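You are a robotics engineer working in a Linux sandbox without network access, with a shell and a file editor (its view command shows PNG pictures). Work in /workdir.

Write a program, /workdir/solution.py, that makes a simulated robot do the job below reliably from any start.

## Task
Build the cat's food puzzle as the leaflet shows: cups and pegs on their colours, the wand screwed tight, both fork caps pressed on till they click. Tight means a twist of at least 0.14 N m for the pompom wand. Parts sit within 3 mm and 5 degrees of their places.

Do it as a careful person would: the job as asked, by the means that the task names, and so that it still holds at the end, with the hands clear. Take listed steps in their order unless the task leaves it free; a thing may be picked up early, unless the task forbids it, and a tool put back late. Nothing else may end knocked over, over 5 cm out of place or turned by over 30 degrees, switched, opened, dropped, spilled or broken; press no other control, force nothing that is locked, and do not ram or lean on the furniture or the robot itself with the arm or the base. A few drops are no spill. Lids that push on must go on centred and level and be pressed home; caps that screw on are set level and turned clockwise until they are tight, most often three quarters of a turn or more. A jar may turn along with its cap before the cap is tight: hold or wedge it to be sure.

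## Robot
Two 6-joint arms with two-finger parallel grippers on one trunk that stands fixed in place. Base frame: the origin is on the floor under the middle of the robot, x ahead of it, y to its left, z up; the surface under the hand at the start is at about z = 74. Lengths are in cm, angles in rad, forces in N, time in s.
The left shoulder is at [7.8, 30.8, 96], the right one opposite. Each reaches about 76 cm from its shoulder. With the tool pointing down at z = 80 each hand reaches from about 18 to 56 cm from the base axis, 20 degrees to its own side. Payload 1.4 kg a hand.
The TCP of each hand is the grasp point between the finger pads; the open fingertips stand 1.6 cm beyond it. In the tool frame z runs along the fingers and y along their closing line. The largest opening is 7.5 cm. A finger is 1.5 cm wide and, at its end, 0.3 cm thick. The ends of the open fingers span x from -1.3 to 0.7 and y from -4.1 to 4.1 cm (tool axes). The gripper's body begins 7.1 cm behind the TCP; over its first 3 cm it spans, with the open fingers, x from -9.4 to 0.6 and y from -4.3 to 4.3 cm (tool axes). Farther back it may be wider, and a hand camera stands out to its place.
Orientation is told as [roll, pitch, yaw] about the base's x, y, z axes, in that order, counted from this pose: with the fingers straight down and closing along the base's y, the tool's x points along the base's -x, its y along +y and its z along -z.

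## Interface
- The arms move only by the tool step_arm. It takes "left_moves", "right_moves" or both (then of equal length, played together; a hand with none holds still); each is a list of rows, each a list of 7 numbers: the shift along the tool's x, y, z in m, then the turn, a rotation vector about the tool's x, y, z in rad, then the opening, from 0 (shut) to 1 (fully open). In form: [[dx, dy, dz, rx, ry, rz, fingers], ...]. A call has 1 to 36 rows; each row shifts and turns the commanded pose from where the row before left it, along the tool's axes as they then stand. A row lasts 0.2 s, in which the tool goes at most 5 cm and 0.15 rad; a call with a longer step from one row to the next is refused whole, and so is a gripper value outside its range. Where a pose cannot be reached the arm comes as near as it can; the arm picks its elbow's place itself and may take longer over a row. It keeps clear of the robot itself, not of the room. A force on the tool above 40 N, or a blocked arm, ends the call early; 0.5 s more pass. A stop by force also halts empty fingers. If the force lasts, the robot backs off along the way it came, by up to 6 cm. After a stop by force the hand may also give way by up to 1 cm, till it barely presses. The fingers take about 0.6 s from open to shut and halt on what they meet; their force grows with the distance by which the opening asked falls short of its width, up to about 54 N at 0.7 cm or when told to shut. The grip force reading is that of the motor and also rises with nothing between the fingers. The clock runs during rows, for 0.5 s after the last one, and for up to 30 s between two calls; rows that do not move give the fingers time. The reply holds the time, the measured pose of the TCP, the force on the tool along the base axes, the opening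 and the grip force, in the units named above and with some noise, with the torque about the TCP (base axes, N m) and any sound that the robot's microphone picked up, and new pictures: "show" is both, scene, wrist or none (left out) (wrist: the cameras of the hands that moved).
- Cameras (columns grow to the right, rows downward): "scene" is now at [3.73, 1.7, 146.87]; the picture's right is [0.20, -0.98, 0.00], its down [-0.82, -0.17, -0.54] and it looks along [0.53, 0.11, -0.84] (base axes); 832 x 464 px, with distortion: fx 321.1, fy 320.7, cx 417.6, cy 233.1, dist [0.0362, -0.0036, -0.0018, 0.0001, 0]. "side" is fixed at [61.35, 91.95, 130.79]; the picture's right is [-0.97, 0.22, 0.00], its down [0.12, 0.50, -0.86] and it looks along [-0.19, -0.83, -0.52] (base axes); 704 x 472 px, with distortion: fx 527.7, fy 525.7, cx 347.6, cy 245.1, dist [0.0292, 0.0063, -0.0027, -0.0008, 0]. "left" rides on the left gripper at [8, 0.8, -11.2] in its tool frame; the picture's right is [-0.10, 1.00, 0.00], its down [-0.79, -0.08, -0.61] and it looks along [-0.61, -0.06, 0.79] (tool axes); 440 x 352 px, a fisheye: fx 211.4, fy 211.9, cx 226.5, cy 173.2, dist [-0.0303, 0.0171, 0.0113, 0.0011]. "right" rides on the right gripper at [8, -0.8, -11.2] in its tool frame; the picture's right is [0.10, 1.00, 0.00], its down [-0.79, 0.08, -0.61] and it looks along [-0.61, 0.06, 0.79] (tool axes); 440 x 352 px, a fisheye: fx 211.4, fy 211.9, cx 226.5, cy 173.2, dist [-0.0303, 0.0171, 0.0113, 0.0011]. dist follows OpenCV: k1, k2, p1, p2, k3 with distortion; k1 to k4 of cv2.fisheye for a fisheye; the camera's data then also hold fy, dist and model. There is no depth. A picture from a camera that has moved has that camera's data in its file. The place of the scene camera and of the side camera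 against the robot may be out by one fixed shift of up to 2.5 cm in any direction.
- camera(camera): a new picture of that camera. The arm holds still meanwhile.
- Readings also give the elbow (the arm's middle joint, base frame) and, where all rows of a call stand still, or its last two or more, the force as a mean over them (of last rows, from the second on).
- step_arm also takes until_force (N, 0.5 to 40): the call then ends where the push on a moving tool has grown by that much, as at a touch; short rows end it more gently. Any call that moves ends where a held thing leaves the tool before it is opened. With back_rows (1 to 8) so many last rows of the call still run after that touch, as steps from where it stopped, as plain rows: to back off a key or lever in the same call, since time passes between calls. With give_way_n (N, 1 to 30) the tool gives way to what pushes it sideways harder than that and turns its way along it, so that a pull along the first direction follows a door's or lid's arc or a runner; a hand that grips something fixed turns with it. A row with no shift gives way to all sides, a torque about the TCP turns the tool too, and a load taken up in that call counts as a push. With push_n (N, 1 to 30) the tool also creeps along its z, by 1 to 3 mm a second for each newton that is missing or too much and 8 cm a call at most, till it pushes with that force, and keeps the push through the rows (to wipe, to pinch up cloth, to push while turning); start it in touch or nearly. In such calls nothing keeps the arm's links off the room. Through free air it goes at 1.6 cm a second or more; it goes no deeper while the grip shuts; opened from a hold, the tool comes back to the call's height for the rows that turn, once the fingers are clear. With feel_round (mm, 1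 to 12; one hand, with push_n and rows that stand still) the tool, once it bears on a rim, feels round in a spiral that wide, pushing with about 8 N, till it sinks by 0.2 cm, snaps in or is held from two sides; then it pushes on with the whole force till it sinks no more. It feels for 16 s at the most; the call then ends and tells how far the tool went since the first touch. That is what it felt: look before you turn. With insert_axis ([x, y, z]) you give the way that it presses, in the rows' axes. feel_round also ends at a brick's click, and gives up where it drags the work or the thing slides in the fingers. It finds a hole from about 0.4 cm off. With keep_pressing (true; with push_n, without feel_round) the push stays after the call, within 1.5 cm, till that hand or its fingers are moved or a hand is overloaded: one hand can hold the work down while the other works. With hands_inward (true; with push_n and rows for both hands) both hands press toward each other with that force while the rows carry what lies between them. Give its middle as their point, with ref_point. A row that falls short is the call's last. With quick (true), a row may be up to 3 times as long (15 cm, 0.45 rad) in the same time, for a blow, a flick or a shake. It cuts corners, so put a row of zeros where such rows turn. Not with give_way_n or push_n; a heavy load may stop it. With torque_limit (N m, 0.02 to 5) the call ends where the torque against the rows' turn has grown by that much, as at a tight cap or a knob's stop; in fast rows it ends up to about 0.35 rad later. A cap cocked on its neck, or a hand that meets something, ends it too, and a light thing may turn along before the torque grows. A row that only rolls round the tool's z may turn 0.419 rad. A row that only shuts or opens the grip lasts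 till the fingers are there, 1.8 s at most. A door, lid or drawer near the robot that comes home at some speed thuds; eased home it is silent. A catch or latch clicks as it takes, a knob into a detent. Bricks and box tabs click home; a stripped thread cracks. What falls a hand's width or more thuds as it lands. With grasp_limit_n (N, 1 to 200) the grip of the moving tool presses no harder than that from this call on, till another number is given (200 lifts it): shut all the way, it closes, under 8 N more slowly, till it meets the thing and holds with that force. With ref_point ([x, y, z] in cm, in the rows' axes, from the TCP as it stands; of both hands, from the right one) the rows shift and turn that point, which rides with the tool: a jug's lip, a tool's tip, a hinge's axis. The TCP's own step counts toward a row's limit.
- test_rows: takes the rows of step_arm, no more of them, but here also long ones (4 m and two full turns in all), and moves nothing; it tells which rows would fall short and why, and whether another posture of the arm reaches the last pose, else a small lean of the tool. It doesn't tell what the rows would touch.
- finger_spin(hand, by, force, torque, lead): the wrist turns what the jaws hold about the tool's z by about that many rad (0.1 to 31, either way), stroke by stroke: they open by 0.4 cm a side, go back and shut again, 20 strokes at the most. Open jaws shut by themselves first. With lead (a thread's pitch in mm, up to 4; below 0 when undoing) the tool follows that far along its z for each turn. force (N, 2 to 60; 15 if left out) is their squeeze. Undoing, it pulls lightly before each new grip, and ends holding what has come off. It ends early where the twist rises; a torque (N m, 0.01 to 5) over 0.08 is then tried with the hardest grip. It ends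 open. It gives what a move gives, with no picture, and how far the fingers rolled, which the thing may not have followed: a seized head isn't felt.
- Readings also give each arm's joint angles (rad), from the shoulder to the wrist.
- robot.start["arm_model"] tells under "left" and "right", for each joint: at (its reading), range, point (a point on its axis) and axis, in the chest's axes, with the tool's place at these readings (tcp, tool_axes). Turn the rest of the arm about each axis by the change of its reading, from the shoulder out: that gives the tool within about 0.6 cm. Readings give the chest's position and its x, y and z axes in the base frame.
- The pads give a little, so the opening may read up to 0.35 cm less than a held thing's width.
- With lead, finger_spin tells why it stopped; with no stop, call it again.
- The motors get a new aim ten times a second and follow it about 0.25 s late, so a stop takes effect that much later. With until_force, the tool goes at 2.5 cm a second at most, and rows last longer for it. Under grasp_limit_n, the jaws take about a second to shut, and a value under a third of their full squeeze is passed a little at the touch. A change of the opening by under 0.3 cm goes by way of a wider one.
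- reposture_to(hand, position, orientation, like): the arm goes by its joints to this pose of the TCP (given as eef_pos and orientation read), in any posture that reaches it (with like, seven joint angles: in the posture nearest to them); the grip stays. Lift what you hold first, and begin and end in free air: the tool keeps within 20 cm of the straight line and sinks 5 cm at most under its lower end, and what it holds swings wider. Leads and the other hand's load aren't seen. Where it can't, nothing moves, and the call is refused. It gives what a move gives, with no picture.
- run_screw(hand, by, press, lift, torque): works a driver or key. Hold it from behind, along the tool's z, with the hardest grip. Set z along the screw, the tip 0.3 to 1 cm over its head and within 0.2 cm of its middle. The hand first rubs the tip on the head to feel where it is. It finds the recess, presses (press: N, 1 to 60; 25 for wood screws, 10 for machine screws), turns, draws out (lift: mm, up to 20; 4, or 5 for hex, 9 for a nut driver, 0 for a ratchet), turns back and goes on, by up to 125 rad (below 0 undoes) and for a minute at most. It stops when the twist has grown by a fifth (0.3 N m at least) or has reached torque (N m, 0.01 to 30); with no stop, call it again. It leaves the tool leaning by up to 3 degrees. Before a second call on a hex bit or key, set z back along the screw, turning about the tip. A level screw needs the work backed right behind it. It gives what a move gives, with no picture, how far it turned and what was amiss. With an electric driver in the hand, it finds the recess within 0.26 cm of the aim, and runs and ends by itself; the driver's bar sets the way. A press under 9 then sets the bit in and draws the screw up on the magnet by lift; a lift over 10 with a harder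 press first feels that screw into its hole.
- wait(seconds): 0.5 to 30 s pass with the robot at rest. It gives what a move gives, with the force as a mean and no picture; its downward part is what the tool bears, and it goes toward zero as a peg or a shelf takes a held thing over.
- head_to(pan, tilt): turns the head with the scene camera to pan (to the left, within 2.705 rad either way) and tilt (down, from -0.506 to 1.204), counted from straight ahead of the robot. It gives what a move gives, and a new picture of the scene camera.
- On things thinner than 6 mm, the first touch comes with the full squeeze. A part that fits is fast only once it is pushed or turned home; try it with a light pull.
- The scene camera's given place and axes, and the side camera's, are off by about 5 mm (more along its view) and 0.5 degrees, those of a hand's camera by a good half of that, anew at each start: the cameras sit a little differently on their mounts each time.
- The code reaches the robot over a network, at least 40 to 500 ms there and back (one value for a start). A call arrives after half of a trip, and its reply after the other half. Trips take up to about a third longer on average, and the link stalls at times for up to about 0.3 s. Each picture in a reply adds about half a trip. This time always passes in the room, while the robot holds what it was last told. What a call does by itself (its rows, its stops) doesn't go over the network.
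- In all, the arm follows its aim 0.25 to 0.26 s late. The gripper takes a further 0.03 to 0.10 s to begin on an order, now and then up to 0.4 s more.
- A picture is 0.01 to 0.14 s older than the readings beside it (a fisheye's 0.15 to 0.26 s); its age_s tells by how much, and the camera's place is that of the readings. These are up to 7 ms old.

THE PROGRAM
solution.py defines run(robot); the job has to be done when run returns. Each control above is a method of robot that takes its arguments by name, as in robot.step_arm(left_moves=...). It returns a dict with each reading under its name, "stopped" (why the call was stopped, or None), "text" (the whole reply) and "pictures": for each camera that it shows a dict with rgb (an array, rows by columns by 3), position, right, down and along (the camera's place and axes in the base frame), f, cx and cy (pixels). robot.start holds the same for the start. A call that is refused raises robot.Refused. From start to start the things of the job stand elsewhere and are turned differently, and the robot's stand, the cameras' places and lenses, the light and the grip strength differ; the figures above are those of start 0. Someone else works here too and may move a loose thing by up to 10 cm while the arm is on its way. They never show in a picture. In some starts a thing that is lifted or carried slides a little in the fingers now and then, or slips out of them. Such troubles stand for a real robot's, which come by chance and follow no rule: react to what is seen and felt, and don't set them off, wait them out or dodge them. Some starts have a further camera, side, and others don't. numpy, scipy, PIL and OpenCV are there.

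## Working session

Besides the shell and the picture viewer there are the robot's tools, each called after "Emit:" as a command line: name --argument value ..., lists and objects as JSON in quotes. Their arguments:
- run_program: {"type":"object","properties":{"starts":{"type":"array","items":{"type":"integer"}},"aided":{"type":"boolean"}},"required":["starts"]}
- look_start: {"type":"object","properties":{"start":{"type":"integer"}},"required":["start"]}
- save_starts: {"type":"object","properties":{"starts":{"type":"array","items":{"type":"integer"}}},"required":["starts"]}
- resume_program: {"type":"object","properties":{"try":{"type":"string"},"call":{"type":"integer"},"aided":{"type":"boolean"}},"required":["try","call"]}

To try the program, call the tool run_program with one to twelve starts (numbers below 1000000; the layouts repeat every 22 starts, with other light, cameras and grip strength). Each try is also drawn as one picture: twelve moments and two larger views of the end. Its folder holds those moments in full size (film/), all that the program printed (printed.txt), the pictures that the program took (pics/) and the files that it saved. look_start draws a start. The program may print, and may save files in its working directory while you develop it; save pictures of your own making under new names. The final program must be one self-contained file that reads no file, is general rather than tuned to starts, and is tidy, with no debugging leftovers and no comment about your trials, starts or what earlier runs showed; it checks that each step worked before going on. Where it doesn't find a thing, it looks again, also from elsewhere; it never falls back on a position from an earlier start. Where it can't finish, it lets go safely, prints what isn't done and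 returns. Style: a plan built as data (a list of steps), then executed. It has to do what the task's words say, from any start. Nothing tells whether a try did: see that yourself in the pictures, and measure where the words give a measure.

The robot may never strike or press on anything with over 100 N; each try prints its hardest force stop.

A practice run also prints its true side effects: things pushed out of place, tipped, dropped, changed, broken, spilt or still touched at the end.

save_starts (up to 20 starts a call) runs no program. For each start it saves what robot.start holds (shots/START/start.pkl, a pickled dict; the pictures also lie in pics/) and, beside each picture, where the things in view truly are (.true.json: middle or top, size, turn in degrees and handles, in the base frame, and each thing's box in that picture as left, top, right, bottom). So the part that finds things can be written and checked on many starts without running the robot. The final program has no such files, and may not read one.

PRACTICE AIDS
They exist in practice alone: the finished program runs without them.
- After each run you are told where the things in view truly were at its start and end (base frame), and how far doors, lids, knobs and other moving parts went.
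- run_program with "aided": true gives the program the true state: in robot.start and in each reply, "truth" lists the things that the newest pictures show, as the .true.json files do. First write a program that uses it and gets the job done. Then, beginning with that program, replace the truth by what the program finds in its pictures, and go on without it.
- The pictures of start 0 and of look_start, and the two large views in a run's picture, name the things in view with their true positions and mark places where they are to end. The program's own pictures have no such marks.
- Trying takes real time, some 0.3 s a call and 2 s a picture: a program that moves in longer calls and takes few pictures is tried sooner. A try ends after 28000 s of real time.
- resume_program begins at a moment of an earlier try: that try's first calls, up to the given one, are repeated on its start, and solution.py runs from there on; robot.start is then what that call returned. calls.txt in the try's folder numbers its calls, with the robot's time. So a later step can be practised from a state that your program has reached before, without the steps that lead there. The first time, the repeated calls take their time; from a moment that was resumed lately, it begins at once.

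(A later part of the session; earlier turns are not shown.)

```bash
cd /workdir && sed -n 1,420p src/i_skills.py
```

```text
# ----------------------------------------------------------------------------- taking and putting


def headroom(part, tool):
    """How far the hand must withdraw from a grasp for the fingertips to be well above the part."""
    return max(2.0, (apply(part.T, part.shape.corners) - tool[:3, 3]).dot(way_out(tool)).max() + 1.7) + 1.0


def on_stud(world, kind, T):
    """Whether this is the wand, standing on its stud. It may then be fast, and must not be lifted."""
    return kind == "wand" and upright(T) and norm(T[:3, 3] - apply(world.board.T, (*STUD, BOARD_TOP))) < 0.8


def spot(world, view, part):
    """Finds a part anew in a picture from just above it."""
    was, turns = part.T, part.kind not in ROUND or not upright(part.T)
    spread = level_freedom(0.7, 0.12 * turns, 0.15) if part.carrier is None else level_freedom(0.05, 0.005 * turns)
    score, T = best_pose([view], part, world.things(), [was], spread, 400, pivot=part.shape.middle)
    if score < (0.35 if part.carrier is None else 0.15):
        if part.carrier is not None and still_there(world, [view], part):
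            return
        score, T = find_standing(view, part, world.things(), was[:3, 3]) if upright(was) else (0, None)
        if score < 0.65:
            world.lose(part, was)
            raise Trouble(f"the {part.kind} is not where it was")
        part.put(T)
        raise Changed(f"the {part.kind} lies elsewhere")
    part.put(T, part.carrier)
    moved = between(was, T)
    if norm(moved[3:5]) > 1.0 or norm(moved[:3]) > 12 * DEG:
        raise Changed(f"the {part.kind} lies a little otherwise")


def reach_in(arm, T, back):
    """Brings the open fingers round something, starting so far back. Close over the table they go gently, and stay just above it if they touch it.

    Returns the level that the tool must then keep above."""
    arm.move(nudged(arm.target(), between(arm.where(), shifted(T, back))), pace=2.0)
    arm.settle(shifted(T, back), 0.15)
    low, level = clearance(arm.balls(T), []) < 0.6, TABLE
    if arm.move(nudged(arm.target(), between(arm.where(), T)), pace=0.2 if low else 0.6, until_force=11):
        level = arm.where()[2, 3] + 0.2
        if not low or level > T[2, 3] + 0.9:
            arm.move(shifted(arm.target(), back), pace=1.0)
            raise Trouble("the fingers met something on their way")
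    arm.settle(no_lower(T, level), 0.12)
    return level


def shut_on(arm, part, grasp, turn, askew=0.13):
    """Shuts the fingers on a part; returns whether they hold it as they should. They may stay wider than the part by askew."""
    arm.move(opening=0, still=1, grasp_limit_n=SQUEEZE.get(part.kind, FULL_SQUEEZE))
    if not max(0.3, grasp.width - grasp.slack) < arm.width < grasp.width + askew:
        arm.move(opening=grasp.width + grasp.play, still=2)
        return False
    tool = arm.where()
    arm.held, arm.watched, arm.across = part, False, turn[:3, :3] @ grasp.across
    arm.grip = inv(tool) @ gripped(tool, part.T, arm.across)
    arm.show_load()
    return True


def pick(cell, part, leg):
    world, arm, grasp = cell.world, cell.arms[leg.side], leg.grasp
    G = leg.turn @ grasp.G
    cell.shunned.append((arm.side, grasp))
    back = headroom(part, part.T @ G) * way_out(part.T @ G)
    above = shifted(part.T @ G, back)
    above = arm.way_up(above, above[2, 3] + part.middle[2] + 8 - apply(above, LENS)[2])[-1]
    arm.travel(above, opening=grasp.width + grasp.play, look=True)
    views = [arm.look(part.carrier, search=True)]
    spot(world, views[0], part)
    level = reach_in(arm, part.T @ G, back)
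    views.append(arm.look())
    loose = 1.0 if part.carrier is None else 0.25
    fit(views, part, world.things(), level_freedom(0.25, 0.002 if part.kind in ROUND and upright(part.T) else 0.03, 0.12) * loose)
    part.put(part.T, part.carrier)
    arm.settle(no_lower(part.T @ G, level), 0.2)
    if not shut_on(arm, part, grasp, leg.turn):
        arm.move(shifted(arm.target(), back), pace=1.0)
        world.lose(part, part.T)
        raise Trouble(f"the fingers did not shut on the {part.kind}")
    if not on_stud(world, part.kind, arm.load()) and arm.rise(3.2, pace=0.7):
        raise Trouble(f"the {part.kind} did not come free")
    cell.shunned.pop()


def rake(cell, part, leg):
    """Draws a part nearer under the light pressure of the shut fingers."""
    world, arm = cell.world, cell.arms[leg.side]
    cell.shunned.append((arm.side, leg.grasp))
    arm.travel(raised(part.T @ leg.grasp.G, 4), opening=0, look=True)
    spot(world, arm.look(search=True), part)
    tool = part.T @ leg.grasp.G
    arm.settle(raised(tool, 2.5), 0.2)
    arm.settle(raised(tool, 0.8), 0.2)
    way = [shifted(tool, t * raking(tool)) for t in np.linspace(0, 1, 5)]
    arm.move(*[arm.aim_to_push(T, -2.5 * UP, apply(T, (0, 0, TIP))) for T in way], pace=0.5)
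    arm.ease()
    world.lose(part, shifted(part.T, raking(tool)))
    arm.rise(7)


def hand_over(world, giver, seats):
    """Passes the held part to the other hand, which can bring it to one of the seats. Returns that seat."""
    part, taker = giver.held, giver.partner
    meeting = best_meeting(world, part, giver.side, [(0.0, Grasp(inv(giver.grip), giver.width, LET_GO))], seats)[2]
    if meeting is None:
        raise Trouble(f"the {part.kind} can't be handed over")
    G, grasp, giver.planned = meeting.turn @ meeting.grasp.G, meeting.grasp, giver.grip
    giver.travel(meeting.T @ inv(giver.grip))
    taker.travel(meeting.T @ G @ at(0, 0, -6), opening=grasp.width + grasp.play + 0.6, look=True)
    giver.watched = True
    giver.look_at_load(giver.both_views(None))
    giver.watched = False
    giver.check_grip(12 * DEG)
    reach_in(taker, part.T @ G @ at(0, 0, -3), -2 * (part.T @ G)[:3, 2])
    fit([taker.look()], part, world.things(), np.diag([0.01] * 3 + [0.15] * 3))
    reach_in(taker, part.T @ G, -3 * (part.T @ G)[:3, 2])
    if not shut_on(taker, part, grasp, meeting.turn, 0.7):
        taker.move(taker.target() @ at(0, 0, -6), pace=1.0)
        raise Trouble(f"the other hand did not get hold of the {part.kind}")
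    giver.held = None
    giver.move(opening=giver.width + 1.3, still=2)
    giver.move(giver.target() @ at(0, 0, -5), pace=1.0)
    giver.park()
    return meeting.seat


def hover(arm, seat, turn, lead=None):
    """Brings the held part to where it enters its seat, by sight: straight above it, or at the pose lead in the seat's frame.

    The grip is first measured higher up, clear of the seat's edges."""
    def entry():
        return seat.entry(turn) if lead is None else seat.T @ lead @ turn

    arm.check_grip()
    arm.travel(raised(entry(), 2.5) @ inv(arm.grip))
    if seat.depth or arm.held.kind in SLENDER:
        arm.ask_to_watch(*[entry()] + [seat.T @ turn] * (lead is not None))
    for first, within in ((True, 0.2), (False, 0.07))[:2 if seat.depth else 1]:
        arm.look_at_load(arm.both_views(seat.carrier, search=first), may_slide=first)
        arm.check_grip()
        if arm.settle(entry(), within) > 0.55:
            raise Trouble(f"the {arm.held.kind} can't be brought over its place")


def let_go(world, arm, seat, turn):
    """Opens the fingers, withdraws them and looks whether the part has stayed."""
    part = arm.held
    arm.ease()
    arm.move(opening=arm.width + LET_GO + 0.1, still=2)
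    T = seat.T @ turn
    if seat.carrier is None:
        T = shifted(T, (arm.load() - T)[:3, 3] * (1, 1, 0))
    arm.held = None
    part.put(T, seat.carrier)
    out = headroom(part, arm.where()) * way_out(arm.where())
    if out[2] < 0.98 * norm(out):
        arm.move(shifted(arm.target(), out / 2), pace=1.0)
    arm.rise(out[2], look=True)
    if not still_there(world, arm.both_views(seat.carrier), part):
        world.lose(part, T)
        raise Trouble(f"the {part.kind} did not stay in its place")


def press_home(arm, home, force):
    """Presses the held part straight down, wherever it stands and turned like home, until it sinks no more."""
    for _ in range(5):
        was = arm.load()
        T = pose(home[:3, :3], was[:3, 3] - 0.3 * UP)
        arm.bear((T, -force * UP, T[:3, 3]))
        if arm.force[2] > 0.7 * force and ((was - arm.load())[2, 3] < 0.15 or (arm.load() - home)[2, 3] < -0.1):
            break


def shed(world, arm):
    """Lays the held part on a free part of the table, however it sits in the fingers. It had best lie with its foot away from the robot."""
    part, here, options = arm.held, arm.where(), []
    attitudes = [rz(-math.atan2(here[1, 1], here[0, 1]) + math.pi / 2) @ here[:3, :3]] + [tool_axes(0, tilt * DEG) for tilt in (0, 20, 40)]
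    for (point, free), aside, R in itertools.product(free_spots(world, part), range(-90, 91, 30), attitudes):
        ahead = unit(np.r_[point - arm_base(arm.side)[:2], 0])
        T = pose(rz(math.atan2(ahead[1], ahead[0]) + aside * DEG) @ R, (*point, 90))
        T = raised(T, 0.2 - clearance(arm.balls(T), [], 99))
        load, spare = T @ arm.grip, min(arm.room(T), arm.room(raised(T, 3)))
        if spare > 0.7:
            options.append((0.06 * norm(point - (38, 0)) + 4 / free + apply(load, part.shape.middle)[2] + 1.5 * load[:3, 2] @ ahead + 2 / spare, T))
    roomy = (T for _, T in sorted(options, key=lambda entry: entry[0]) if clearance(arm.balls(T, spread=2), arm.obstacles(), floor=0) > 1.5)
    T = next(roomy, None)
    if T is None:
        raise Trouble(f"there is nowhere to put the {part.kind}")
    arm.travel(raised(T, 3), pace=2.0)
    arm.move(T, pace=0.6, until_force=8, grasp_limit_n=15)
    arm.show_load()
    arm.held = None
    world.lose(part, part.T)
    arm.move(opening=arm.width + 2, still=3)
    arm.rise(9)


def set_down(arm, seat, turn):
    """Puts the held part on the table."""
    hover(arm, seat, turn)
    press_home(arm, seat.T @ turn, 2.0)


def has_sunk(arm, seat, proud):
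    """Whether the readings tell that the held part is past the rim of its seat."""
    return (arm.load() - seat.T)[2, 3] < max(seat.depth - 0.45, proud + 0.15)


def sink_straight(arm, seat, turn, proud):
    """Lowers the held part gently, keeping it over the middle of its seat, until it is down or something bears it."""
    free = arm.lag()[2]
    for _ in range(9):
        miss = between(arm.load(), seat.T @ turn)
        if -miss[5] < proud + (0.0 if arm.held.kind == "drum" else 0.3) or arm.lag()[2] < free - 0.3:
            break
        step = 0.5 if has_sunk(arm, seat, proud) else 0.27
        arm.move(nudged(arm.target() @ arm.grip, np.r_[0.5 * miss[:5], -step]) @ inv(arm.grip), pace=step)


def rub_in(arm, seat, turn):
    """Rubs the held part lightly to and fro on the rim of its seat, strip by strip, until it sinks."""
    aside, amends = unit(arm.where()[:3, 1] * (1, 1, 0)), np.zeros(3)
    for ahead, wide in ((0, 0.55), (0, -0.7), (0.15, 0.75), (-0.15, -0.8), (0.28, 0.9), (-0.28, -0.9)):
        middle = shifted(seat.T @ turn, ahead * np.cross(aside, UP))
        miss = (middle - arm.load())[:3, 3]
        amends += (0.7 * miss - 0.3 * aside * (miss @ aside)) * (1, 1, 0)
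        middle = shifted(middle, amends - (miss[2] + 0.05) * UP)
        way = [nudged(middle, np.r_[DEG * math.sin(phase / 2) * UP, wide * math.sin(phase) * aside]) for phase in np.arange(1, 13) * math.pi / 3]
        arm.bear(*[(T, -2.5 * UP, T[:3, 3]) for T in way], pace=3.0)
        if has_sunk(arm, seat, 0.0):
            break


def feel_in(arm):
    """Lets the robot feel round for the held part's seat."""
    arm.move(still=3, push_n=8, feel_round=4, insert_axis=(-UP @ arm.target()[:3, :3]).tolist())
    arm.aim, arm.adrift = arm.told, True


def hook_in(arm, seat, turn, hook):
    """Dips a corner of the held cap over the fork, draws it snug against the fork's side and levels the cap."""
    def stage(M, draw, down):
        return seat.T @ M @ turn, seat.T[:3, :3] @ (draw * hook.pull - down * UP), apply(seat.T @ M, hook.corner)

    def at_corner(lean, deeper):
        return hook.at(apply(inv(seat.T) @ arm.load() @ inv(turn), hook.corner) + deeper * (hook.pull - UP), lean)

    hover(arm, seat, turn, hook.poses(seat.depth)[0])
    landed = hook.at(hook.corner - hook.short + (seat.depth - 0.05) * UP)
    arm.bear(stage(landed, 0, 0), stage(raised(landed, -0.1), 0, 2.5))
    arm.bear(stage(hook.poses(seat.depth)[1], 1.8, 2.5))
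    for _ in range(3):
        was = arm.load()
        arm.bear(stage(at_corner(1, 0.1), 2.0, 2.5))
        if norm((was - arm.load())[:3, 3]) < 0.12:
            break
    arm.bear(stage(at_corner(0, 0.1), 1.5, 3.0))


def fit_hooks(arm, seat, turn, hooks):
    """Those of the hooks that arm and hand have room for, the roomiest first."""
    things, options = arm.obstacles(), []
    for hook in hooks:
        tools = [seat.T @ M @ turn @ inv(arm.grip) for M in hook.poses(seat.depth)]
        spare = min(arm.room(T) for T in tools + [raised(tools[0], 3)])
        gap = clearance(np.vstack([arm.balls(T, loaded=False) for T in tools]), things, 1.0)
        if spare > 0.1 and gap > 0.05:
            options.append((min(spare, 2) / 2 + gap, hook))
    return [hook for _, hook in sorted(options, key=lambda entry: -entry[0])]


def sits_home(arm, seat, turn, proud):
    """Whether the held part has reached the bottom of its seat. Where the readings leave doubt, new pictures decide."""
    def within(lowest, highest):
        miss = between(seat.T @ turn, arm.load())
        return lowest < miss[5] - proud < highest and norm(miss[3:5]) < 0.7 and norm(miss[:2]) < 7 * DEG

    if arm.held.kind in PLUGS and within(-0.5, 0.1):
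        return True
    arm.look_at_load(arm.both_views(seat.carrier), may_slide=not within(-0.5, 0.25))
    return within(-0.5, 0.25)


def press_in(arm, seat, turn, proud=0.0):
    """Puts the held part into its seat and presses it home, or to proud above that."""
    kind = arm.held.kind
    for attempt in range(5):
        hover(arm, seat, turn)
        sink_straight(arm, seat, turn, proud)
        if not has_sunk(arm, seat, proud):
            if attempt == 2:
                feel_in(arm)
            elif kind != "wand":
                rub_in(arm, seat, turn)
        if kind == "wand" or has_sunk(arm, seat, proud + 0.3):
            if kind != "drum" or (arm.load() - seat.T)[2, 3] > 0.1:
                press_home(arm, seat.T @ turn, 6.0 if kind in PLUGS else 2.5)
            if sits_home(arm, seat, turn, proud):
                return
        arm.ease()
        arm.rise(max(1.0, (seat.entry(turn) - arm.load())[2, 3] + 0.5), pace=0.6)
    raise Trouble(f"the {kind} does not go into its place")


# ----------------------------------------------------------------------------- the wand

TIGHT = 0.24
POMPOM = 11.5
NUT_RESTS = 0.3
WAND_WAY = (at(0, 0, 1.1), at(0, 0, 0, -25 * DEG), at(0, 0, 0, 25 * DEG))


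def strokes(arm, foot, tools):
    """The longest clockwise swing round the wand that the arm has room for, given poses of the tool on the pompom."""
    things = [t for t in arm.obstacles() if t.kind != "wand"]
    swings = []
    for tool in tools:
        ends = []
        for sense in (1, -1):
            way = [turned(tool, sense * a * DEG * UP, foot) for a in range(0, 71, 5)]
            ends.append(list(itertools.takewhile(lambda T: arm.room(T) > 0.7 and clearance(arm.balls(T, False, 1.7), things) > 0.7, way)))
        swings.append(ends[0][:0:-1] + [tool] + ends[1][1:] if ends[0] or len(tools) == 1 else [])
    return max(swings, key=len)


def screw_on(arm, seat, turn):
    """Sets the wand's nut on the stud and turns it stroke by stroke until the twist is high enough."""
    if not on_stud(arm.world, arm.held.kind, arm.load()):
        press_in(arm, seat, turn, NUT_RESTS)
    wand, foot, tool = arm.held, seat.T[:3, 3], arm.where()
    arm.ease()
    arm.partner.park()
    tool = shifted(tool, (foot - apply(arm.load(), (0, 0, POMPOM))) * (1, 1, 0))
    stroke = strokes(arm, foot, [tool])
    stroke = stroke[next(i for i, T in enumerate(stroke) if T is tool):]
    yaw = math.atan2(*(foot - arm_base(arm.side))[1::-1])
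    full = strokes(arm, foot, [pose(tool_axes(yaw, t * DEG), foot + (POMPOM + 0.25) * UP) @ at(0.3, 0, 0) for t in (20, 30, 10, 38, 45, 52)])
    if len(full) < 5:
        full = strokes(arm, foot, [tool])
    arm.held, idle = None, []
    wand.put(seat.T @ turn, seat.carrier)
    for _ in range(70):
        stopped = arm.move(*stroke, still=2, torque_limit=1.3 * TIGHT)
        usual = np.median(idle) if idle else 0.0
        if not stopped and arm.torque[2] - usual < 0.12:
            idle.append(arm.torque[2])
        elif tighten(arm, foot, usual):
            arm.held, arm.grip = wand, inv(arm.where()) @ seat.T @ turn
            return
        if stopped or norm(arm.lag()) > 0.4:
            arm.ease()
        arm.move(opening=4.4, still=1)
        nearest = min(range(len(full)), key=lambda i: norm(between(arm.target(), full[i])[:3]))
        stroke = full
        if arm.move(*full[nearest::-1]):
            raise Trouble("the hand was stopped at the wand")
        arm.settle(full[0], 0.15)
        arm.move(opening=0, still=1, grasp_limit_n=SQUEEZE["wand"])
        if arm.width < 2.0:
            arm.move(opening=4.4, still=1)
            arm.rise(4)
            arm.world.lose(wand, wand.T)
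            raise Trouble("the wand did not stay on its stud")
    arm.move(opening=4.4, still=1)
    raise Trouble("the wand does not get tight")


def tighten(arm, foot, idle):
    """Turns on by small steps while there is room, at last with the hardest grip. Returns whether the twist stayed high."""
    twists, things = [], [t for t in arm.obstacles() if t.kind != "wand"]
    for k in range(16):
        onward = turned(arm.target(), -2 * DEG * UP, foot)
        roomy = arm.room(onward) > 0.3 and clearance(arm.balls(onward), things) > 0.4
        arm.move(*([onward] if roomy else []), still=3, grasp_limit_n=SQUEEZE["wand"] if k < 8 else FULL_SQUEEZE)
        twists.append(arm.torque[2] - idle)
        if k >= 1 and arm.width > 2.0 and (min(twists[-2:]) > TIGHT or twists[-1] > 1.5 * TIGHT):
            return True
        if k >= 4 and max(twists[-3:]) < 0.08 or k >= 2 and not roomy:
            break
    return False


# ----------------------------------------------------------------------------- the caps

CAP_SINKS = 0.8


def cap_hooks(outward):
    """A cap dips on the side away from the drum."""
    return [Hook.toward(outward, end) for end in (-1, 1)]


def clip_on(arm, seat, turn):
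    """Hooks the cap over the fork, brings both upright and presses until it clicks."""
    for attempt in range(4):
        hooks = fit_hooks(arm, seat, turn, cap_hooks(np.sign(seat.via[0][0, 3])))
        if not hooks:
            break
        arm.heard = ""
        hook_in(arm, seat, turn, hooks[attempt % len(hooks)])
        amends = np.zeros(6)
        for force in (4, 8, 12, 14, 15, 15, 17, 19):
            home = seat.T @ turn
            T = nudged(raised(home, (arm.load() - home)[2, 3] - 0.1), amends)
            arm.bear((T, -force * UP, T[:3, 3]), pace=0.7, look=force > 12)
            if force > 12:
                arm.look(seat.carrier)
            if "snap" in arm.heard or "click" in arm.heard:
                return
            miss = between(arm.load(), home)
            if force > 12 and miss[5] < -0.45:
                break
            amends += 0.7 * np.clip(miss, -np.repeat((4 * DEG, 0.5), 3), np.repeat((4 * DEG, 0.5), 3)) * (1, 1, 1, 1, 1, 0)
        arm.ease()
        arm.rise(2.5, pace=0.6)
    raise Trouble("the cap does not click on")
```

```bash
cd /workdir && cat src/g_arm.py; grep -a -l Traceback runs/0[34]*/say.txt
```

```text
# ----------------------------------------------------------------------------- arms

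JOINT_PLAY = np.array([0.12, 0.05, 0.05, 0.06, 0.08, 0.08]) * DEG
STIFFNESS = np.array([200, 300, 200, 20, 15, 15]) * 100.0
SQUEEZE = {"cup": 28, "lid": 30, "drum": 35, "wand": 42}
FULL_SQUEEZE = 200


class Trouble(Exception):
    """A move did not go as it should."""


class Changed(Trouble):
    """Things are not as they were when the move was planned, but it is known how they are."""


def line_of(A, B, shift, turn):
    """Poses from A, which is left out, to B, in steps no longer than these."""
    twist = between(A, B)
    n = max(1, math.ceil(norm(twist[3:]) / shift), math.ceil(norm(twist[:3]) / turn))
    return [nudged(A, twist * (i + 1) / n) for i in range(n)]


def gripped(tool, T, across):
    """The pose that a part takes as the fingers shut on it: its direction across comes into their line, its middle between them."""
    tcp, closing, d = tool[:3, 3], tool[:3, 1], T[:3, :3] @ across
    pivot = tcp - d * ((tcp - T[:3, 3]) @ d)
    return shifted(turned(T, aligning(d, closing), pivot), closing * ((tcp - pivot) @ closing))


class Arm:
    """One arm with its gripper and camera. Its methods take and give true poses; aim and told are in the robot's own terms.

    held is the part in the fingers, grip its pose in the tool's frame, planned the grip that its way was chosen for and across its direction
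    from pad to pad; watched tells that the other hand's camera is on it. The arm is adrift while its aim is known only roughly."""

    def __init__(self, robot, world, side):
        self.robot, self.world, self.side = robot, world, side
        self.heard, self.bias, self.trail, self.adrift, self.partner = "", np.zeros(6), np.zeros(6), False, None
        self.note(robot.start)
        self.aim, self.opening = self.told, self.width
        self.held, self.grip, self.planned, self.across, self.watched = None, None, None, None, False
        self.camera = pose(rot(rotvec((inv(self.told) @ View(self.picture).given)[:3, :3])), LENS + (0, 0.8 * SIDE[side], 0))
        self.parking = pose(tool_axes(45 * DEG * SIDE[side]), (22, 50 * SIDE[side], 99))

    def note(self, reply):
        self.reply, self.picture = reply, (reply.get("pictures") or {}).get(self.side)
        self.told = pose(Rotation.from_euler("xyz", reply[self.side + "_orientation"]).as_matrix() @ DOWN, reply[self.side + "_eef_pos"])
        self.q = np.delete(reply[self.side + "_joint angles"], 2)
        self.width = reply[self.side + "_grip_width"]
        self.force = np.array(reply.get(self.side + "_mean force", reply[self.side + "_force"]))
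        self.torque = np.array(reply[self.side + "_wrist_torque"])
        self.heard += str(reply.get("heard") or "")

    def mount(self, x=None):
        return nudged(self.camera, self.world.errors(self.side, x)[10:])

    def tool(self, x=None):
        """Where the tool is, by the readings."""
        return forward(self.side, sagged(self.q, self.world.errors(self.side, x)))[0] @ inv(forward(self.side, self.q)[0]) @ self.told

    def where(self):
        """Where the tool is, by the readings and the last picture."""
        return nudged(self.tool(), self.bias)

    def load(self):
        return self.where() @ self.grip

    def target(self):
        """Where the tool is told to be."""
        return forward(self.side, sagged(joints(self.side, self.aim)[0], self.world.errors(self.side)))[0]

    def lag(self):
        return (self.target() - self.tool())[:3, 3]

    def order(self, T):
        q = true = joints(self.side, T)[0]
        for _ in range(3):
            q = q + true - sagged(q, self.world.errors(self.side))
        return forward(self.side, np.clip(q, *JOINT_RANGE.T))[0]

    def room(self, T):
        return room(self.side, T, self.world.errors(self.side)[:6])

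    def rows(self, aims):
        steps, fingers = [inv(a) @ b for a, b in zip(aims, aims[1:])], float(np.clip(self.opening / OPEN, 0, 1))
        return [[*(step[:3, 3] / 100).tolist(), *rotvec(step[:3, :3]).tolist(), fingers] for step in steps]

    def allowed(self, way):
        """Whether the robot itself finds a way clear."""
        aims = [self.aim] + [self.order(T) for T in way[::-1][::1 + len(way) // 36][::-1]]
        return "fall short" not in self.robot.test_rows(**{self.side + "_moves": self.rows(aims)})["text"]

    def move(self, *poses, opening=None, still=0, pace=3.5, look=False, **options):
        """Goes through the poses in straight lines, pace cm a row, then stands still. Returns whether it was stopped."""
        self.opening = self.opening if opening is None else opening
        start, aims = self.target(), [self.aim]
        for end in poses:
            for T in line_of(start, end, pace, pace / 30):
                aims += line_of(aims[-1], self.order(T), 4.8, 0.14)
            start = end
        aims += [aims[-1]] * (still + 2 * look)
        rows, stopped = self.rows(aims), False
        for i in range(0, len(rows), 36):
            last = i + 36 >= len(rows)
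            self.note(self.robot.step_arm(**{self.side + "_moves": rows[i:i + 36]}, show="wrist" if look and last else "none", **options))
            self.aim = aims[-1] if last else aims[i + 36]
            stopped = bool(self.reply["stopped"]) or "out of reach" in self.reply["text"]
            if stopped:
                self.aim, self.adrift = self.told, True
                break
        if self.held is not None and "left the tool" in self.reply["text"]:
            self.note(self.robot.step_arm(**{self.side + "_moves": self.rows([self.aim] * 6)}))
        if self.held is not None and self.opening == 0 and self.width < 0.25:
            part, self.held = self.held, None
            self.world.lose(part, self.tool() @ self.grip, fell=True)
            raise Trouble(f"the {part.kind} slipped out of the fingers")
        return stopped

    def settle(self, T, within=0.07):
        """Brings the tool, or the part that it holds, to a pose by the readings: soft joints stop a little short of their aim.

        Returns how far off it ends."""
        frame = np.eye(4) if self.held is None else self.grip
        for _ in range(5):
            miss = between(self.where() @ frame, T)
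            if norm(miss[3:5]) < within and abs(miss[5]) < 0.15 and norm(miss[:3]) < 1.0 * DEG:
                break
            aim = nudged(self.target() @ frame, miss * (1.0 if norm(miss[3:]) > 0.5 else 0.85))
            blocked = norm((aim - T)[:3, 3]) > (1.2 + self.adrift if norm(self.force) > 4.5 else 3.0)
            if blocked or self.move(aim @ inv(frame), pace=0.8):
                break
        self.trail = between(self.where(), self.target())
        return norm((self.where() @ frame - T)[:3, 3])

    def aim_to_push(self, T, force, point):
        """The aim that makes the tool push with a force at a point while it is held at the pose T: the joints give like springs."""
        q = joints(self.side, T)[0]
        torques = slopes(lambda q: forward(self.side, q)[0], q).T @ np.r_[np.cross(point - T[:3, 3], force), force]
        return nudged(forward(self.side, q + torques / STIFFNESS)[0], self.trail)

    def bear(self, *stages, **options):
        """Leads the held part through stages, each a pose of it, the force that it is to push with there and the point that pushes."""
        aims = [self.aim_to_push(T @ inv(self.grip), force, point) for T, force, point in stages]
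        if self.move(*aims, **{"pace": 0.45, **options}):
            raise Trouble(f"the hand with the {self.held.kind} was stopped")

    def ease(self):
        """Takes the strain off the arm, without moving the tool."""
        self.move(nudged(self.tool(), 0.15 * between(self.tool(), self.target())), pace=1.0)

    def resync(self):
        """In free air, sets the robot's aim anew."""
        self.aim = self.told
        if clearance(self.balls(self.target()), self.obstacles()) < 0.7:
            return
        try:
            self.note(self.robot.reposture_to(hand=self.side, position=self.aim[:3, 3].tolist(), like=list(self.reply[self.side + "_joint angles"]),
                                              orientation=Rotation.from_matrix(self.aim[:3, :3] @ DOWN).as_euler("xyz").tolist()))
            self.adrift = False
        except self.robot.Refused:
            pass

    def body(self):
        return whole_arm(self.side, self.where(), self.width)

    def show_load(self):
        if self.held is not None:
            self.held.put(self.load())

    def look(self, base=None, search=False):
        """The hand camera's picture at this place, with its pose fitted to the board and the holder, and the tool's pose by it.

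        A base that is named must show where it is thought to be, or near by."""
        if self.picture is None:
            self.move(look=True)
        world, view, self.picture = self.world, View(self.picture), None
        J = slopes(lambda q: forward(self.side, q)[0] @ self.camera, self.q) * JOINT_PLAY
        bent = 1 + max(0.0, norm(self.force) - 3)
        wobble = J @ J.T + np.diag([5e-4 * bent] * 3 + [0.03 * bent] * 3) ** 2
        ahead = apply(self.tool(), (-3, 0, 4))
        anchors = sorted(world.bases, key=lambda t: (t is not base, t.shape.distance(apply(inv(t.T), ahead))))
        self.bias, view.hands, findings = np.zeros(6), gripper(self.tool(), self.width) + self.partner.body(), []
        self.show_load()
        self.partner.show_load()
        for play, slack in ((1, 0.02), (6, 0.15), (6, 0.8), (6, 2.5))[:2 if base is None else 4]:
            findings.append(world.weigh(view, lambda x: self.tool(x) @ self.mount(x), wobble * play**2, anchors, search or play > 1, slack))
            if findings[-1].share > 0.6 or findings[0].shown < 25:
                break
        best = max(enumerate(findings), key=lambda entry: entry[1].share - 0.06 * entry[0])[1]
        if not world.adopt(view, best) and base is not None and best.shown >= 25:
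            raise Trouble(f"the {base.kind} is not where it was")
        view.good, view.tool = best.good, view.T @ inv(self.mount())
        self.bias, view.hands = between(self.tool(), view.tool), gripper(view.tool, self.width) + self.partner.body()
        self.show_load()
        return view

    def both_views(self, base, search=False):
        """The hand's own picture, and the other hand's if that one watches and can tell where it is."""
        try:
            side_view = self.partner.look(base, search) if self.watched else None
        except Trouble:
            self.watched = False
        if not self.watched:
            return [self.look(base, search)]
        base = base or self.world.board
        local = inv(base.T) @ side_view.T
        own = self.look(search=search)
        side_view.T, side_view.hands = base.T @ local, gripper(side_view.tool, self.partner.width) + self.body()
        return [own, side_view]

    def look_at_fingers(self):
        """Learns from the open fingers how the camera sits on the hand."""
        view, tool = View(self.picture), self.tool()
        view.hands = gripper(tool, self.width, vague=False)
        world, wobble = self.world, np.diag([2e-4] * 3 + [0.01] * 3) ** 2
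        world.adopt(view, world.weigh(view, lambda x: tool @ self.mount(x), wobble, view.hands[:2], True))

    def look_at_load(self, views, may_slide=True):
        """Measures how the held part sits in the fingers. It may have slid between the pads."""
        part, tool, things, found = self.held, views[0].tool, self.world.things(), []
        R, tcp, rolls = tool[:3, :3], tool[:3, 3], part.kind == "wand"
        expected = tool @ self.grip if rolls else gripped(tool, tool @ self.grip, self.across)
        for slid, shift, turn in ((False, 0.08 * len(views), 0.03), (True, 0.5, 0.2))[:1 + may_slide]:
            part.T, firm = expected, turn / 2 if rolls else 0.006
            spread = block_diag(R * (firm, turn, firm), R * (shift, 0.04, shift))
            twist = spread @ seek([outline(view, part, things) for view in views], tcp, spread, 1500 if slid else 200)[0]
            part.T = shifted(turned(part.T, twist[:3], tcp), twist[3:])
            spread = pivoted(spread, part.T[:3, 3] - tcp)
            if part.kind == "drum":
                spread = np.c_[spread, np.r_[0.1 * part.T[:3, 0], 0, 0, 0]]
            fit(views, part, things, spread, (3, 2.5, 2))
            good, shown = support(views, part, things)
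            if not slid or good > 10:
                found.append((good - 0.3 * shown - slid * (4 + 0.12 * shown / len(views) ** 2), part.T))
        part.T = max(found, key=lambda entry: entry[0])[1]
        self.grip = inv(tool) @ part.T

    def check_grip(self, turn=6 * DEG):
        slide = between(self.planned, self.grip)
        if norm(slide[3:]) > 0.7 or norm(slide[:3]) > turn:
            raise Changed(f"the {self.held.kind} slid in the fingers")

    def balls(self, T, loaded=True, spread=0.0):
        balls = [placed(hand_balls(self.side, round(max(self.opening, self.width + spread), 1)), T), arm_balls(self.side, T)]
        if loaded and self.held is not None:
            corners = self.held.shape.corners[::1 + len(self.held.shape.corners) // 50]
            balls.append(np.c_[apply(T @ self.grip, corners), np.full(len(corners), 0.3)])
        return np.vstack(balls)

    def obstacles(self):
        return self.world.obstacles(without=[self.held])

    def way_up(self, T, level):
        """Poses from T up to a level: straight up while the arm can, then from the shoulder."""
        way = [T]
        while T[2, 3] < level - 0.1 and len(way) < 30:
            above = raised(T, min(2.0, level - T[2, 3]))
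            T = above if self.room(above) > min(0.2, self.room(T)) else forward(self.side, joints(self.side, T)[0] - (0, 0.035, 0, 0, 0, 0))[0]
            way.append(T)
        return way

    def rise(self, h, **options):
        """Goes up by h; the other arm makes room if it is in the way. Returns whether it was stopped."""
        level, options = self.target()[2, 3] + h, {"pace": 1.0, **options}
        stopped = self.move(*self.way_up(self.target(), level)[1:], **options)
        if stopped and "other arm" in self.reply["text"]:
            self.partner.park()
            stopped = self.move(*self.way_up(self.target(), level)[1:], **options)
        return stopped

    def gap_to(self, body, way):
        return min(clearance(self.balls(T), body, 4.0, 0) for T in way)

    def ways_to(self, T, body):
        """Ways up, across and down to a pose that are clear of all things and of the other arm's body, low and roomy ones first."""
        start, things, cramped = self.target(), self.obstacles(), []
        allowance = max(0.0, 1.0 - self.gap_to(body, [start, T]))
        for swing, level in itertools.product((0, 0.35) if body else (0,), min(start[2, 3], T[2, 3]) + np.arange(0, 31, 3)):
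            up, down = self.way_up(start, level), self.way_up(T, level)
            a, b = joints(self.side, up[-1])[0], joints(self.side, down[-1])[0]
            a_out, b_out = (np.r_[min(q[0], max(a[0], b[0]) - swing), q[1:]] if swing else q for q in (a, b))
            across = [forward(self.side, q)[0] for p, r in ((a, a_out), (a_out, b_out), (b_out, b))
                      for q in np.linspace(p, r, 1 + int(abs(r - p).max() / 0.035))[1:]] or [down[-1]]
            way = up[1:] + across[1::2][:-1] + down[::-1]
            gap = min(clearance(self.balls(P), things) for P in across)
            if body and gap > 0.5:
                gap = min(gap, self.gap_to(body, way) + allowance + 1.3)
            if gap > 2.2:
                yield way
            elif gap > 0.5:
                cramped.append((gap, way))
        yield from (way for _, way in sorted(cramped, key=lambda entry: -entry[0]))

    def travel(self, T, **options):
        """Goes to a pose. If the other arm is in the way, it makes room, unless it holds something."""
        if self.adrift or norm(self.lag()) > 1.2:
            self.resync()
        stays = self.partner.held is not None or T is self.parking
        for way in itertools.islice(self.ways_to(T, self.partner.body() if stays else []), 4):
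            if not stays and self.gap_to(self.partner.body(), way + [raised(T, -5)]) < 2:
                self.partner.park()
            if self.gap_to(self.partner.body() + [TRUNK], way) > 2.5 or self.allowed(way):
                self.bias, things = np.zeros(6), self.obstacles()
                near = list(itertools.takewhile(lambda P: clearance(self.balls(P, False), things) < 0.8, [self.target()] + way[:-1]))
                if near and self.move(*way[:len(near)], pace=1.5) or self.move(*way[len(near):], **options):
                    raise Trouble("the arm was stopped on its way")
                return self.show_load()
        raise Trouble("there is no clear way for the arm")

    def park(self, first=True):
        """Takes an empty hand out of the way. If the other is in its way, that one goes first."""
        self.partner.watched = False
        if self.held is None and norm((self.tool() - self.parking)[:3, 3]) > 6:
            try:
                self.travel(self.parking)
            except Trouble:
                if not first:
                    raise
                self.partner.park(False)
                self.travel(self.parking)

    def viewpoints(self, points, along, body=(), later=()):
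        """Poses from which the camera sees the points past all things and the other arm's body, best along a direction, with their costs.

        The longer that direction's vector, the more it counts. The poses also leave room for the body where it will be later."""
        middle, here = np.mean(points, 0), self.target()
        poses = at(*middle) @ watching_poses()
        if self.opening == WATCHING and in_sight(apply(inv(here), [middle]))[0]:
            poses = np.r_[[here], poses]
        poses = poses[self.room(poses) > 1.2]
        hand, things = hand_balls(self.side, WATCHING), self.obstacles() + [*body, *later]
        poses = poses[least_gaps(np.r_[hand[::40], hand[-12::2]], poses, things, TABLE + 3) > 1.5]
        eyes, screens = (poses @ (*LENS, 1))[:, :3], [*self.world.things(without=[self.partner.held]), *body, TRUNK]
        hidden = np.mean([cast(p, unit(eyes - p), screens, 0.2)[0] < np.linalg.norm(eyes - p, axis=1) for p in points], 0)
        stays = np.linalg.norm(poses - here, axis=(1, 2)) < 1e-6
        costs = np.linalg.norm(eyes - middle, axis=1) + 30 * (1 - abs(unit(eyes - middle) @ along)) + 25 * hidden - 5 * stays
        costs += 4 * np.exp(-self.room(poses) / 3)
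        for i in np.argsort(costs):
            if hidden[i] < 0.7 and clearance(np.r_[placed(hand, poses[i]), arm_balls(self.side, poses[i])], things) > 1.5:
                yield costs[i], poses[i]

    def ask_to_watch(self, *poses):
        """Has the other hand watch the held part at some poses from the side: the hand's own camera can't tell near from far."""
        witness, corners = self.partner, self.held.shape.corners
        points = apply(poses[0], corners[np.random.default_rng(0).permutation(len(corners))[:10]])
        tools = [raised(T @ inv(self.grip), lift) for T in poses for lift in (-1, 5)]
        body, self.watched = whole_arm(self.side, poses[0] @ inv(self.grip), self.width), False
        later = [t for T in tools for t in whole_arm(self.side, T, self.width + LET_GO)]
        for _, place in itertools.islice(witness.viewpoints(points, unit(tools[0][:3, 1] * (1, 1, 0)), body, later), 5):
            with contextlib.suppress(Trouble):
                if norm(between(witness.target(), place)) > 0.01:
                    witness.travel(place, opening=WATCHING, look=True)
                self.watched = self.gap_to(witness.body(), tools) > 2 or self.allowed([P for T in tools for P in line_of(self.target(), T, 4, 0.12)[-1:]])
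                if self.watched:
                    return
        witness.park()


runs/030_start45/say.txt
runs/030_start46/say.txt
runs/030_start47/say.txt
runs/030_start48/say.txt
runs/030_start49/say.txt
runs/030_start50/say.txt
runs/030_start51/say.txt
runs/030_start52/say.txt
runs/030_start53/say.txt
runs/030_start54/say.txt
runs/030_start56/say.txt
runs/030_start58/say.txt
runs/031_start45/say.txt
runs/031_start46/say.txt
runs/031_start47/say.txt
runs/031_start48/say.txt
runs/031_start49/say.txt
runs/031_start50/say.txt
runs/031_start51/say.txt
runs/031_start52/say.txt
runs/031_start53/say.txt
runs/031_start54/say.txt
runs/031_start56/say.txt
runs/031_start58/say.txt
runs/032_start49/say.txt
runs/033_start49/say.txt
runs/034_start49/say.txt
runs/035_start49/say.txt
runs/036_start54/say.txt
runs/037_start82/say.txt
runs/037_start84/say.txt
runs/041_start119/say.txt
```

```bash
cd /workdir && cat src/h_cell.py; sed -n 1,40p src/a_geometry.py; cat mk.sh
```

```text
# ----------------------------------------------------------------------------- looking round

KIT = ([("wand", "fork")] + [("fork", "fork")] * 2 + [("fence", "teal")] * 3 + [("tall peg", "orange")] * 3 + [("drum", "purple")]
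       + [("cup", colour) for colour in CUP_WELLS] + [("lid", "white")] * 3 + [("cap", "black")] * 2 + [("short peg", "green")] * 2)
HEAD_POSES = [(0.15, 0.95), (0.5, 0.85), (-0.25, 0.85)]
SURE = 0.5
PATIENCE = 3600  # s, after which no further part is picked up


def shown_at(world, views, part, T, doubt=3):
    """How well pictures show a part at a pose, or within the play that it has in a hole there."""
    return best_pose(views, part, world.things(), [T], np.diag([0.03] * 3 + [0.12] * 3), 300, doubt=doubt)[0]


def still_there(world, views, part):
    """Whether pictures show a part in its place. One of wood hardly shows against the board."""
    return support(views, part, world.things())[1] < 15 or shown_at(world, views, part, part.T) > (0.15 if part.colour == "fork" else 0.3)


class Cell:
    """The robot with its two arms and what it knows of the table."""

    def __init__(self, robot):
        self.robot, self.world = robot, World()
        self.arms = {side: Arm(robot, self.world, side) for side in SIDE}
        self.arms["left"].partner, self.arms["right"].partner = self.arms["right"], self.arms["left"]
        self.shunned = []
        for kind, colour in KIT:
            part = Thing(kind, SHAPES[kind], colour)
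            if kind in HOLDER_PLACES:
                part.carrier, part.local = self.world.holder, HOLDER_PLACES[kind][sum(p.kind == kind for p in self.world.parts)]
            self.world.parts.append(part)

    def loaded_arm(self):
        return next((arm for arm in self.arms.values() if arm.held is not None), None)

    def is_late(self):
        return max(arm.reply["time_s"] for arm in self.arms.values()) > PATIENCE

    def park(self):
        for arm in sorted(self.arms.values(), key=lambda arm: abs(arm.tool()[1, 3])):
            arm.park()

    def anchor(self, view, base):
        """Fits a head picture's pose to the board and the holder. Returns whether this one shows where it is thought to be."""
        world, wobble = self.world, np.diag([1e-3] * 3 + [0.05] * 3) ** 2
        return world.adopt(view, world.weigh(view, lambda x: nudged(view.given, world.errors("head", x)), wobble,
                                             sorted(world.bases, key=lambda t: t is not base), True))

    def head_view(self, pan, tilt):
        """A head picture with its pose. A base that doesn't show in its place is looked for anew."""
        world, view = self.world, View(self.robot.head_to(pan=pan, tilt=tilt)["pictures"]["scene"])
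        view.hands = [t for arm in self.arms.values() for t in arm.body()]
        for base in (world.board, world.holder):
            if base.T is None or not self.anchor(view, base):
                score, T = find_base(view, base, world.parts)
                if score > 0.3:
                    world.loosen(base, 1.5, 0.05, T)
                    self.anchor(view, base)
        return view

    def survey(self):
        """Finds everything on the table, and learns the errors of arms and cameras."""
        world = self.world
        for arm in self.arms.values():
            arm.move(*arm.way_up(arm.target(), 98)[1:], opening=OPEN, still=1)
        self.park()
        for pan, tilt in HEAD_POSES:
            view = self.head_view(pan, tilt)
            if len(world.bases) == 2:
                break
        else:
            raise Trouble("the board or the holder is not to be seen")
        world.leaflet.T = find_leaflet(view, world.leaflet, world.things())[1]
        for arm in self.arms.values():
            self.calibrate(arm)
        view = self.head_view(*HEAD_POSES[0])
        world.leaflet.T = find_leaflet(view, world.leaflet, world.things())[1]
        self.find_missing(view, KINDS)

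    def calibrate(self, arm):
        """Looks at the board from several postures, high above everything."""
        s, base, middle = SIDE[arm.side], arm_base(arm.side), self.world.board.middle
        ahead = math.atan2(*(middle - base)[1::-1])
        own = np.array([36, 38 * s, 0])
        for tilt, yaw, back in ((20, ahead - 0.7 * s, 14), (0, ahead, 14), (40, ahead, 9), (20, ahead + 0.7 * s, 14),
                                (15, math.atan2(*(middle - own)[1::-1]), norm((middle - own)[:2]))):
            T = pose(tool_axes(yaw, tilt * DEG), (middle[0] - back * math.cos(yaw), middle[1] - back * math.sin(yaw), 94))
            for _ in range(30):
                if arm.room(T) < 2:
                    T = shifted(T, unit(((30, 30 * s, 0) - T[:3, 3]) * (1, 1, 0)))
            arm.travel(T, look=True)
            arm.look_at_fingers()
            arm.look(self.world.board, search=True)
        arm.park()

    def close_view(self, point, base=None, along=UP):
        """A picture of a place from near by, best along a direction, taken by a free hand; nothing if none can see it."""
        options = [(*option, arm) for arm in self.arms.values() if arm.held is None
                   for option in itertools.islice(arm.viewpoints([np.asarray(point, float)], along, arm.partner.body() if arm.partner.held else ()), 1)]
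        if options:
            _, T, arm = min(options, key=lambda entry: entry[0])
            arm.partner.park()
            arm.travel(T, opening=WATCHING, look=True)
            return arm.look(base, search=True)

    def find_missing(self, view, wanted):
        """Looks for the parts whose place isn't known: in a head picture, then from near by, and for the wanted kinds all over the table."""
        world, unsure = self.world, []
        for part in [p for p in world.parts if p.T is None]:
            score, T = (0.0, None) if part in world.last_seen else find_standing(view, part, world.things())
            part.put(T if score > 0.2 else None)
            if score < SURE:
                unsure.append(part)
        for part in unsure:
            if part.T is not None:
                world.lose(part, part.T)
            if part.kind in wanted or part in world.last_seen and world.last_seen[part].vague:
                self.search(part, view, part.kind in wanted)

    def search(self, part, view, everywhere):
        """Examines what looks like a lost part: in a head picture, round its last place, and then all over the table."""
        world, tried, best = self.world, [], (0.38, Seat(None))
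        last = world.last_seen[part].middle if part in world.last_seen else None
        spots = [np.array([x, y]) for x in (28, 46, 64) for y in (-44, -24, -4, 16, 36, 56) if everywhere]
        spots.sort(key=lambda p: norm(p - ((50, 0) if last is None else last[:2])))
        views = (self.close_view((*spot[:2], TABLE + 2)) for spot in ([] if last is None else [last]) + spots)
        for view in itertools.chain([view], filter(None, views)):
            for strength, point in sightings(view, part, world.things(), last)[:2]:
                if strength > 0.07 and best[0] < SURE and all(norm(point - p) > 3.5 for p in tried):
                    tried.append(point)
                    best = max(best, self.examine(part, point), key=lambda entry: entry[0])
            if best[0] >= SURE or len(tried) > 7:
                break
        part.put(best[1].T, best[1].carrier)
        if part in world.last_seen:
            ghost = world.last_seen[part]
            ghost.vague = False
            if ghost.fitted and part.T is not None:
                home = world.board.T @ ghost.fitted.local
                if norm(part.middle - apply(home, part.shape.middle)) < 0.4 and (part.kind == "drum" or upright(part.T)):
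                    part.put(home, world.board)
                    part.fitted = ghost.fitted

    def examine(self, part, point):
        """Looks at a place from above and from the side for a part, in any pose or standing in a hole. Returns the best score and seat."""
        world, views, points, along = self.world, [], [], UP
        for within in (6.0, 4.0):
            view = self.close_view(point, along=along)
            seen = [] if view is None else sightings(view, part, world.things(), point, within + part.shape.radius / 2)
            if not seen or seen[0][0] < 0.04:
                break
            point, along = seen[0][1], unit(np.cross(UP, point - view.eye))
            views.append(view)
            points.append(point)
        score, T = find_fallen(views, points, part, world.things()) if views else (0.0, None)
        if score > 0.38 and part.kind in MOUTHS:
            aside = T[:3, 0 if abs(T[2, 2]) > 0.7 else 2]
            more = (self.close_view(apply(T, part.shape.middle), along=unit(s * aside + 0.6 * UP)) for s in (1, -1))
            T = find_mouth(itertools.chain(views, filter(None, more)), part, T, world.things())
        holes = [seat for seat in free_holes(world, part) if views and norm((seat.T[:3, 3] - point)[:2]) < 8]
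        return max([(score, Seat(T))] + [(shown_at(world, views, part, seat.T, 15) + 0.15, seat) for seat in holes], key=lambda entry: entry[0])

    def review(self, wanted=()):
        """Parks the arms and looks whether the loose parts are still in their places."""
        world = self.world
        self.park()
        view = self.head_view(*HEAD_POSES[0])
        for part in world.parts:
            if part.T is not None and part.carrier is None and all(part is not arm.held for arm in self.arms.values()):
                if len(outline(view, part, world.things()).points) > 12:
                    if best_pose([view], part, world.things(), [part.T], level_freedom(0.5, 0.03), 200)[0] < 0.2:
                        world.lose(part, part.T)
        self.find_missing(view, wanted)

    def inspect(self):
        """Looks at the board from all round. A part that doesn't show in its place is examined, and looked for if it has left it."""
        world, board = self.world, self.world.board
        corners = [(-9, -6), (-8, 5), (9, 6), (10, -5)]
        views = [self.close_view(apply(board.T, (u, v, BOARD_TOP + 3)), board, unit(board.T[:3, :3] @ (u, 2 * v, 16))) for u, v in corners]
        for part in [p for p in world.parts if p.fitted and p.kind in PLUGS]:
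            near = sorted(filter(None, views), key=lambda view: -len(outline(view, part, world.things()).points))[:2]
            if not still_there(world, near, part):
                closer = [self.close_view(part.middle, board, along) for along in (UP, board.T[:3, 0], board.T[:3, 1])]
                if not still_there(world, list(filter(None, closer)), part):
                    world.lose(part, part.T)


"""Builds the cat's food puzzle with two arms, a head camera and two hand cameras.

Lengths are in cm and angles in rad. A pose is a 4 x 4 matrix in the base frame.
"""
import contextlib
import copy
import functools
import itertools
import math
from dataclasses import dataclass

import cv2
import numpy as np
from scipy.linalg import block_diag
from scipy.ndimage import gaussian_filter1d
from scipy.spatial import ConvexHull
from scipy.spatial.transform import Rotation

# ----------------------------------------------------------------------------- geometry

DEG = math.pi / 180
UP = np.array([0.0, 0.0, 1.0])
DOWN = np.diag([-1.0, 1.0, -1.0])


def rot(v):
    return cv2.Rodrigues(np.asarray(v, float))[0]


def rotvec(R):
    return Rotation.from_matrix(R).as_rotvec()


def rx(a):
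    return rot([a, 0, 0])


def ry(a):
    return rot([0, a, 0])

#!/bin/sh
# usage: mk.sh final | mk.sh [-s state.pkl] [python statements...]
cd /workdir
if [ "$1" = "final" ]; then cat src/[a-j]_*.py > solution.py; else
S=""; if [ "$1" = "-s" ]; then S=$2; shift 2; fi
cat src/[a-j]_*.py dev/hook.py dev/traces.py > solution.py
if [ -n "$S" ]; then python3 -c "import base64;print('BLOB=%r'%base64.b64encode(open('$S','rb').read()))" >> solution.py; fi
for x in "$@"; do echo "$x" >> solution.py; done; fi
python3 -c "exec(open('solution.py').read(),{})"
```

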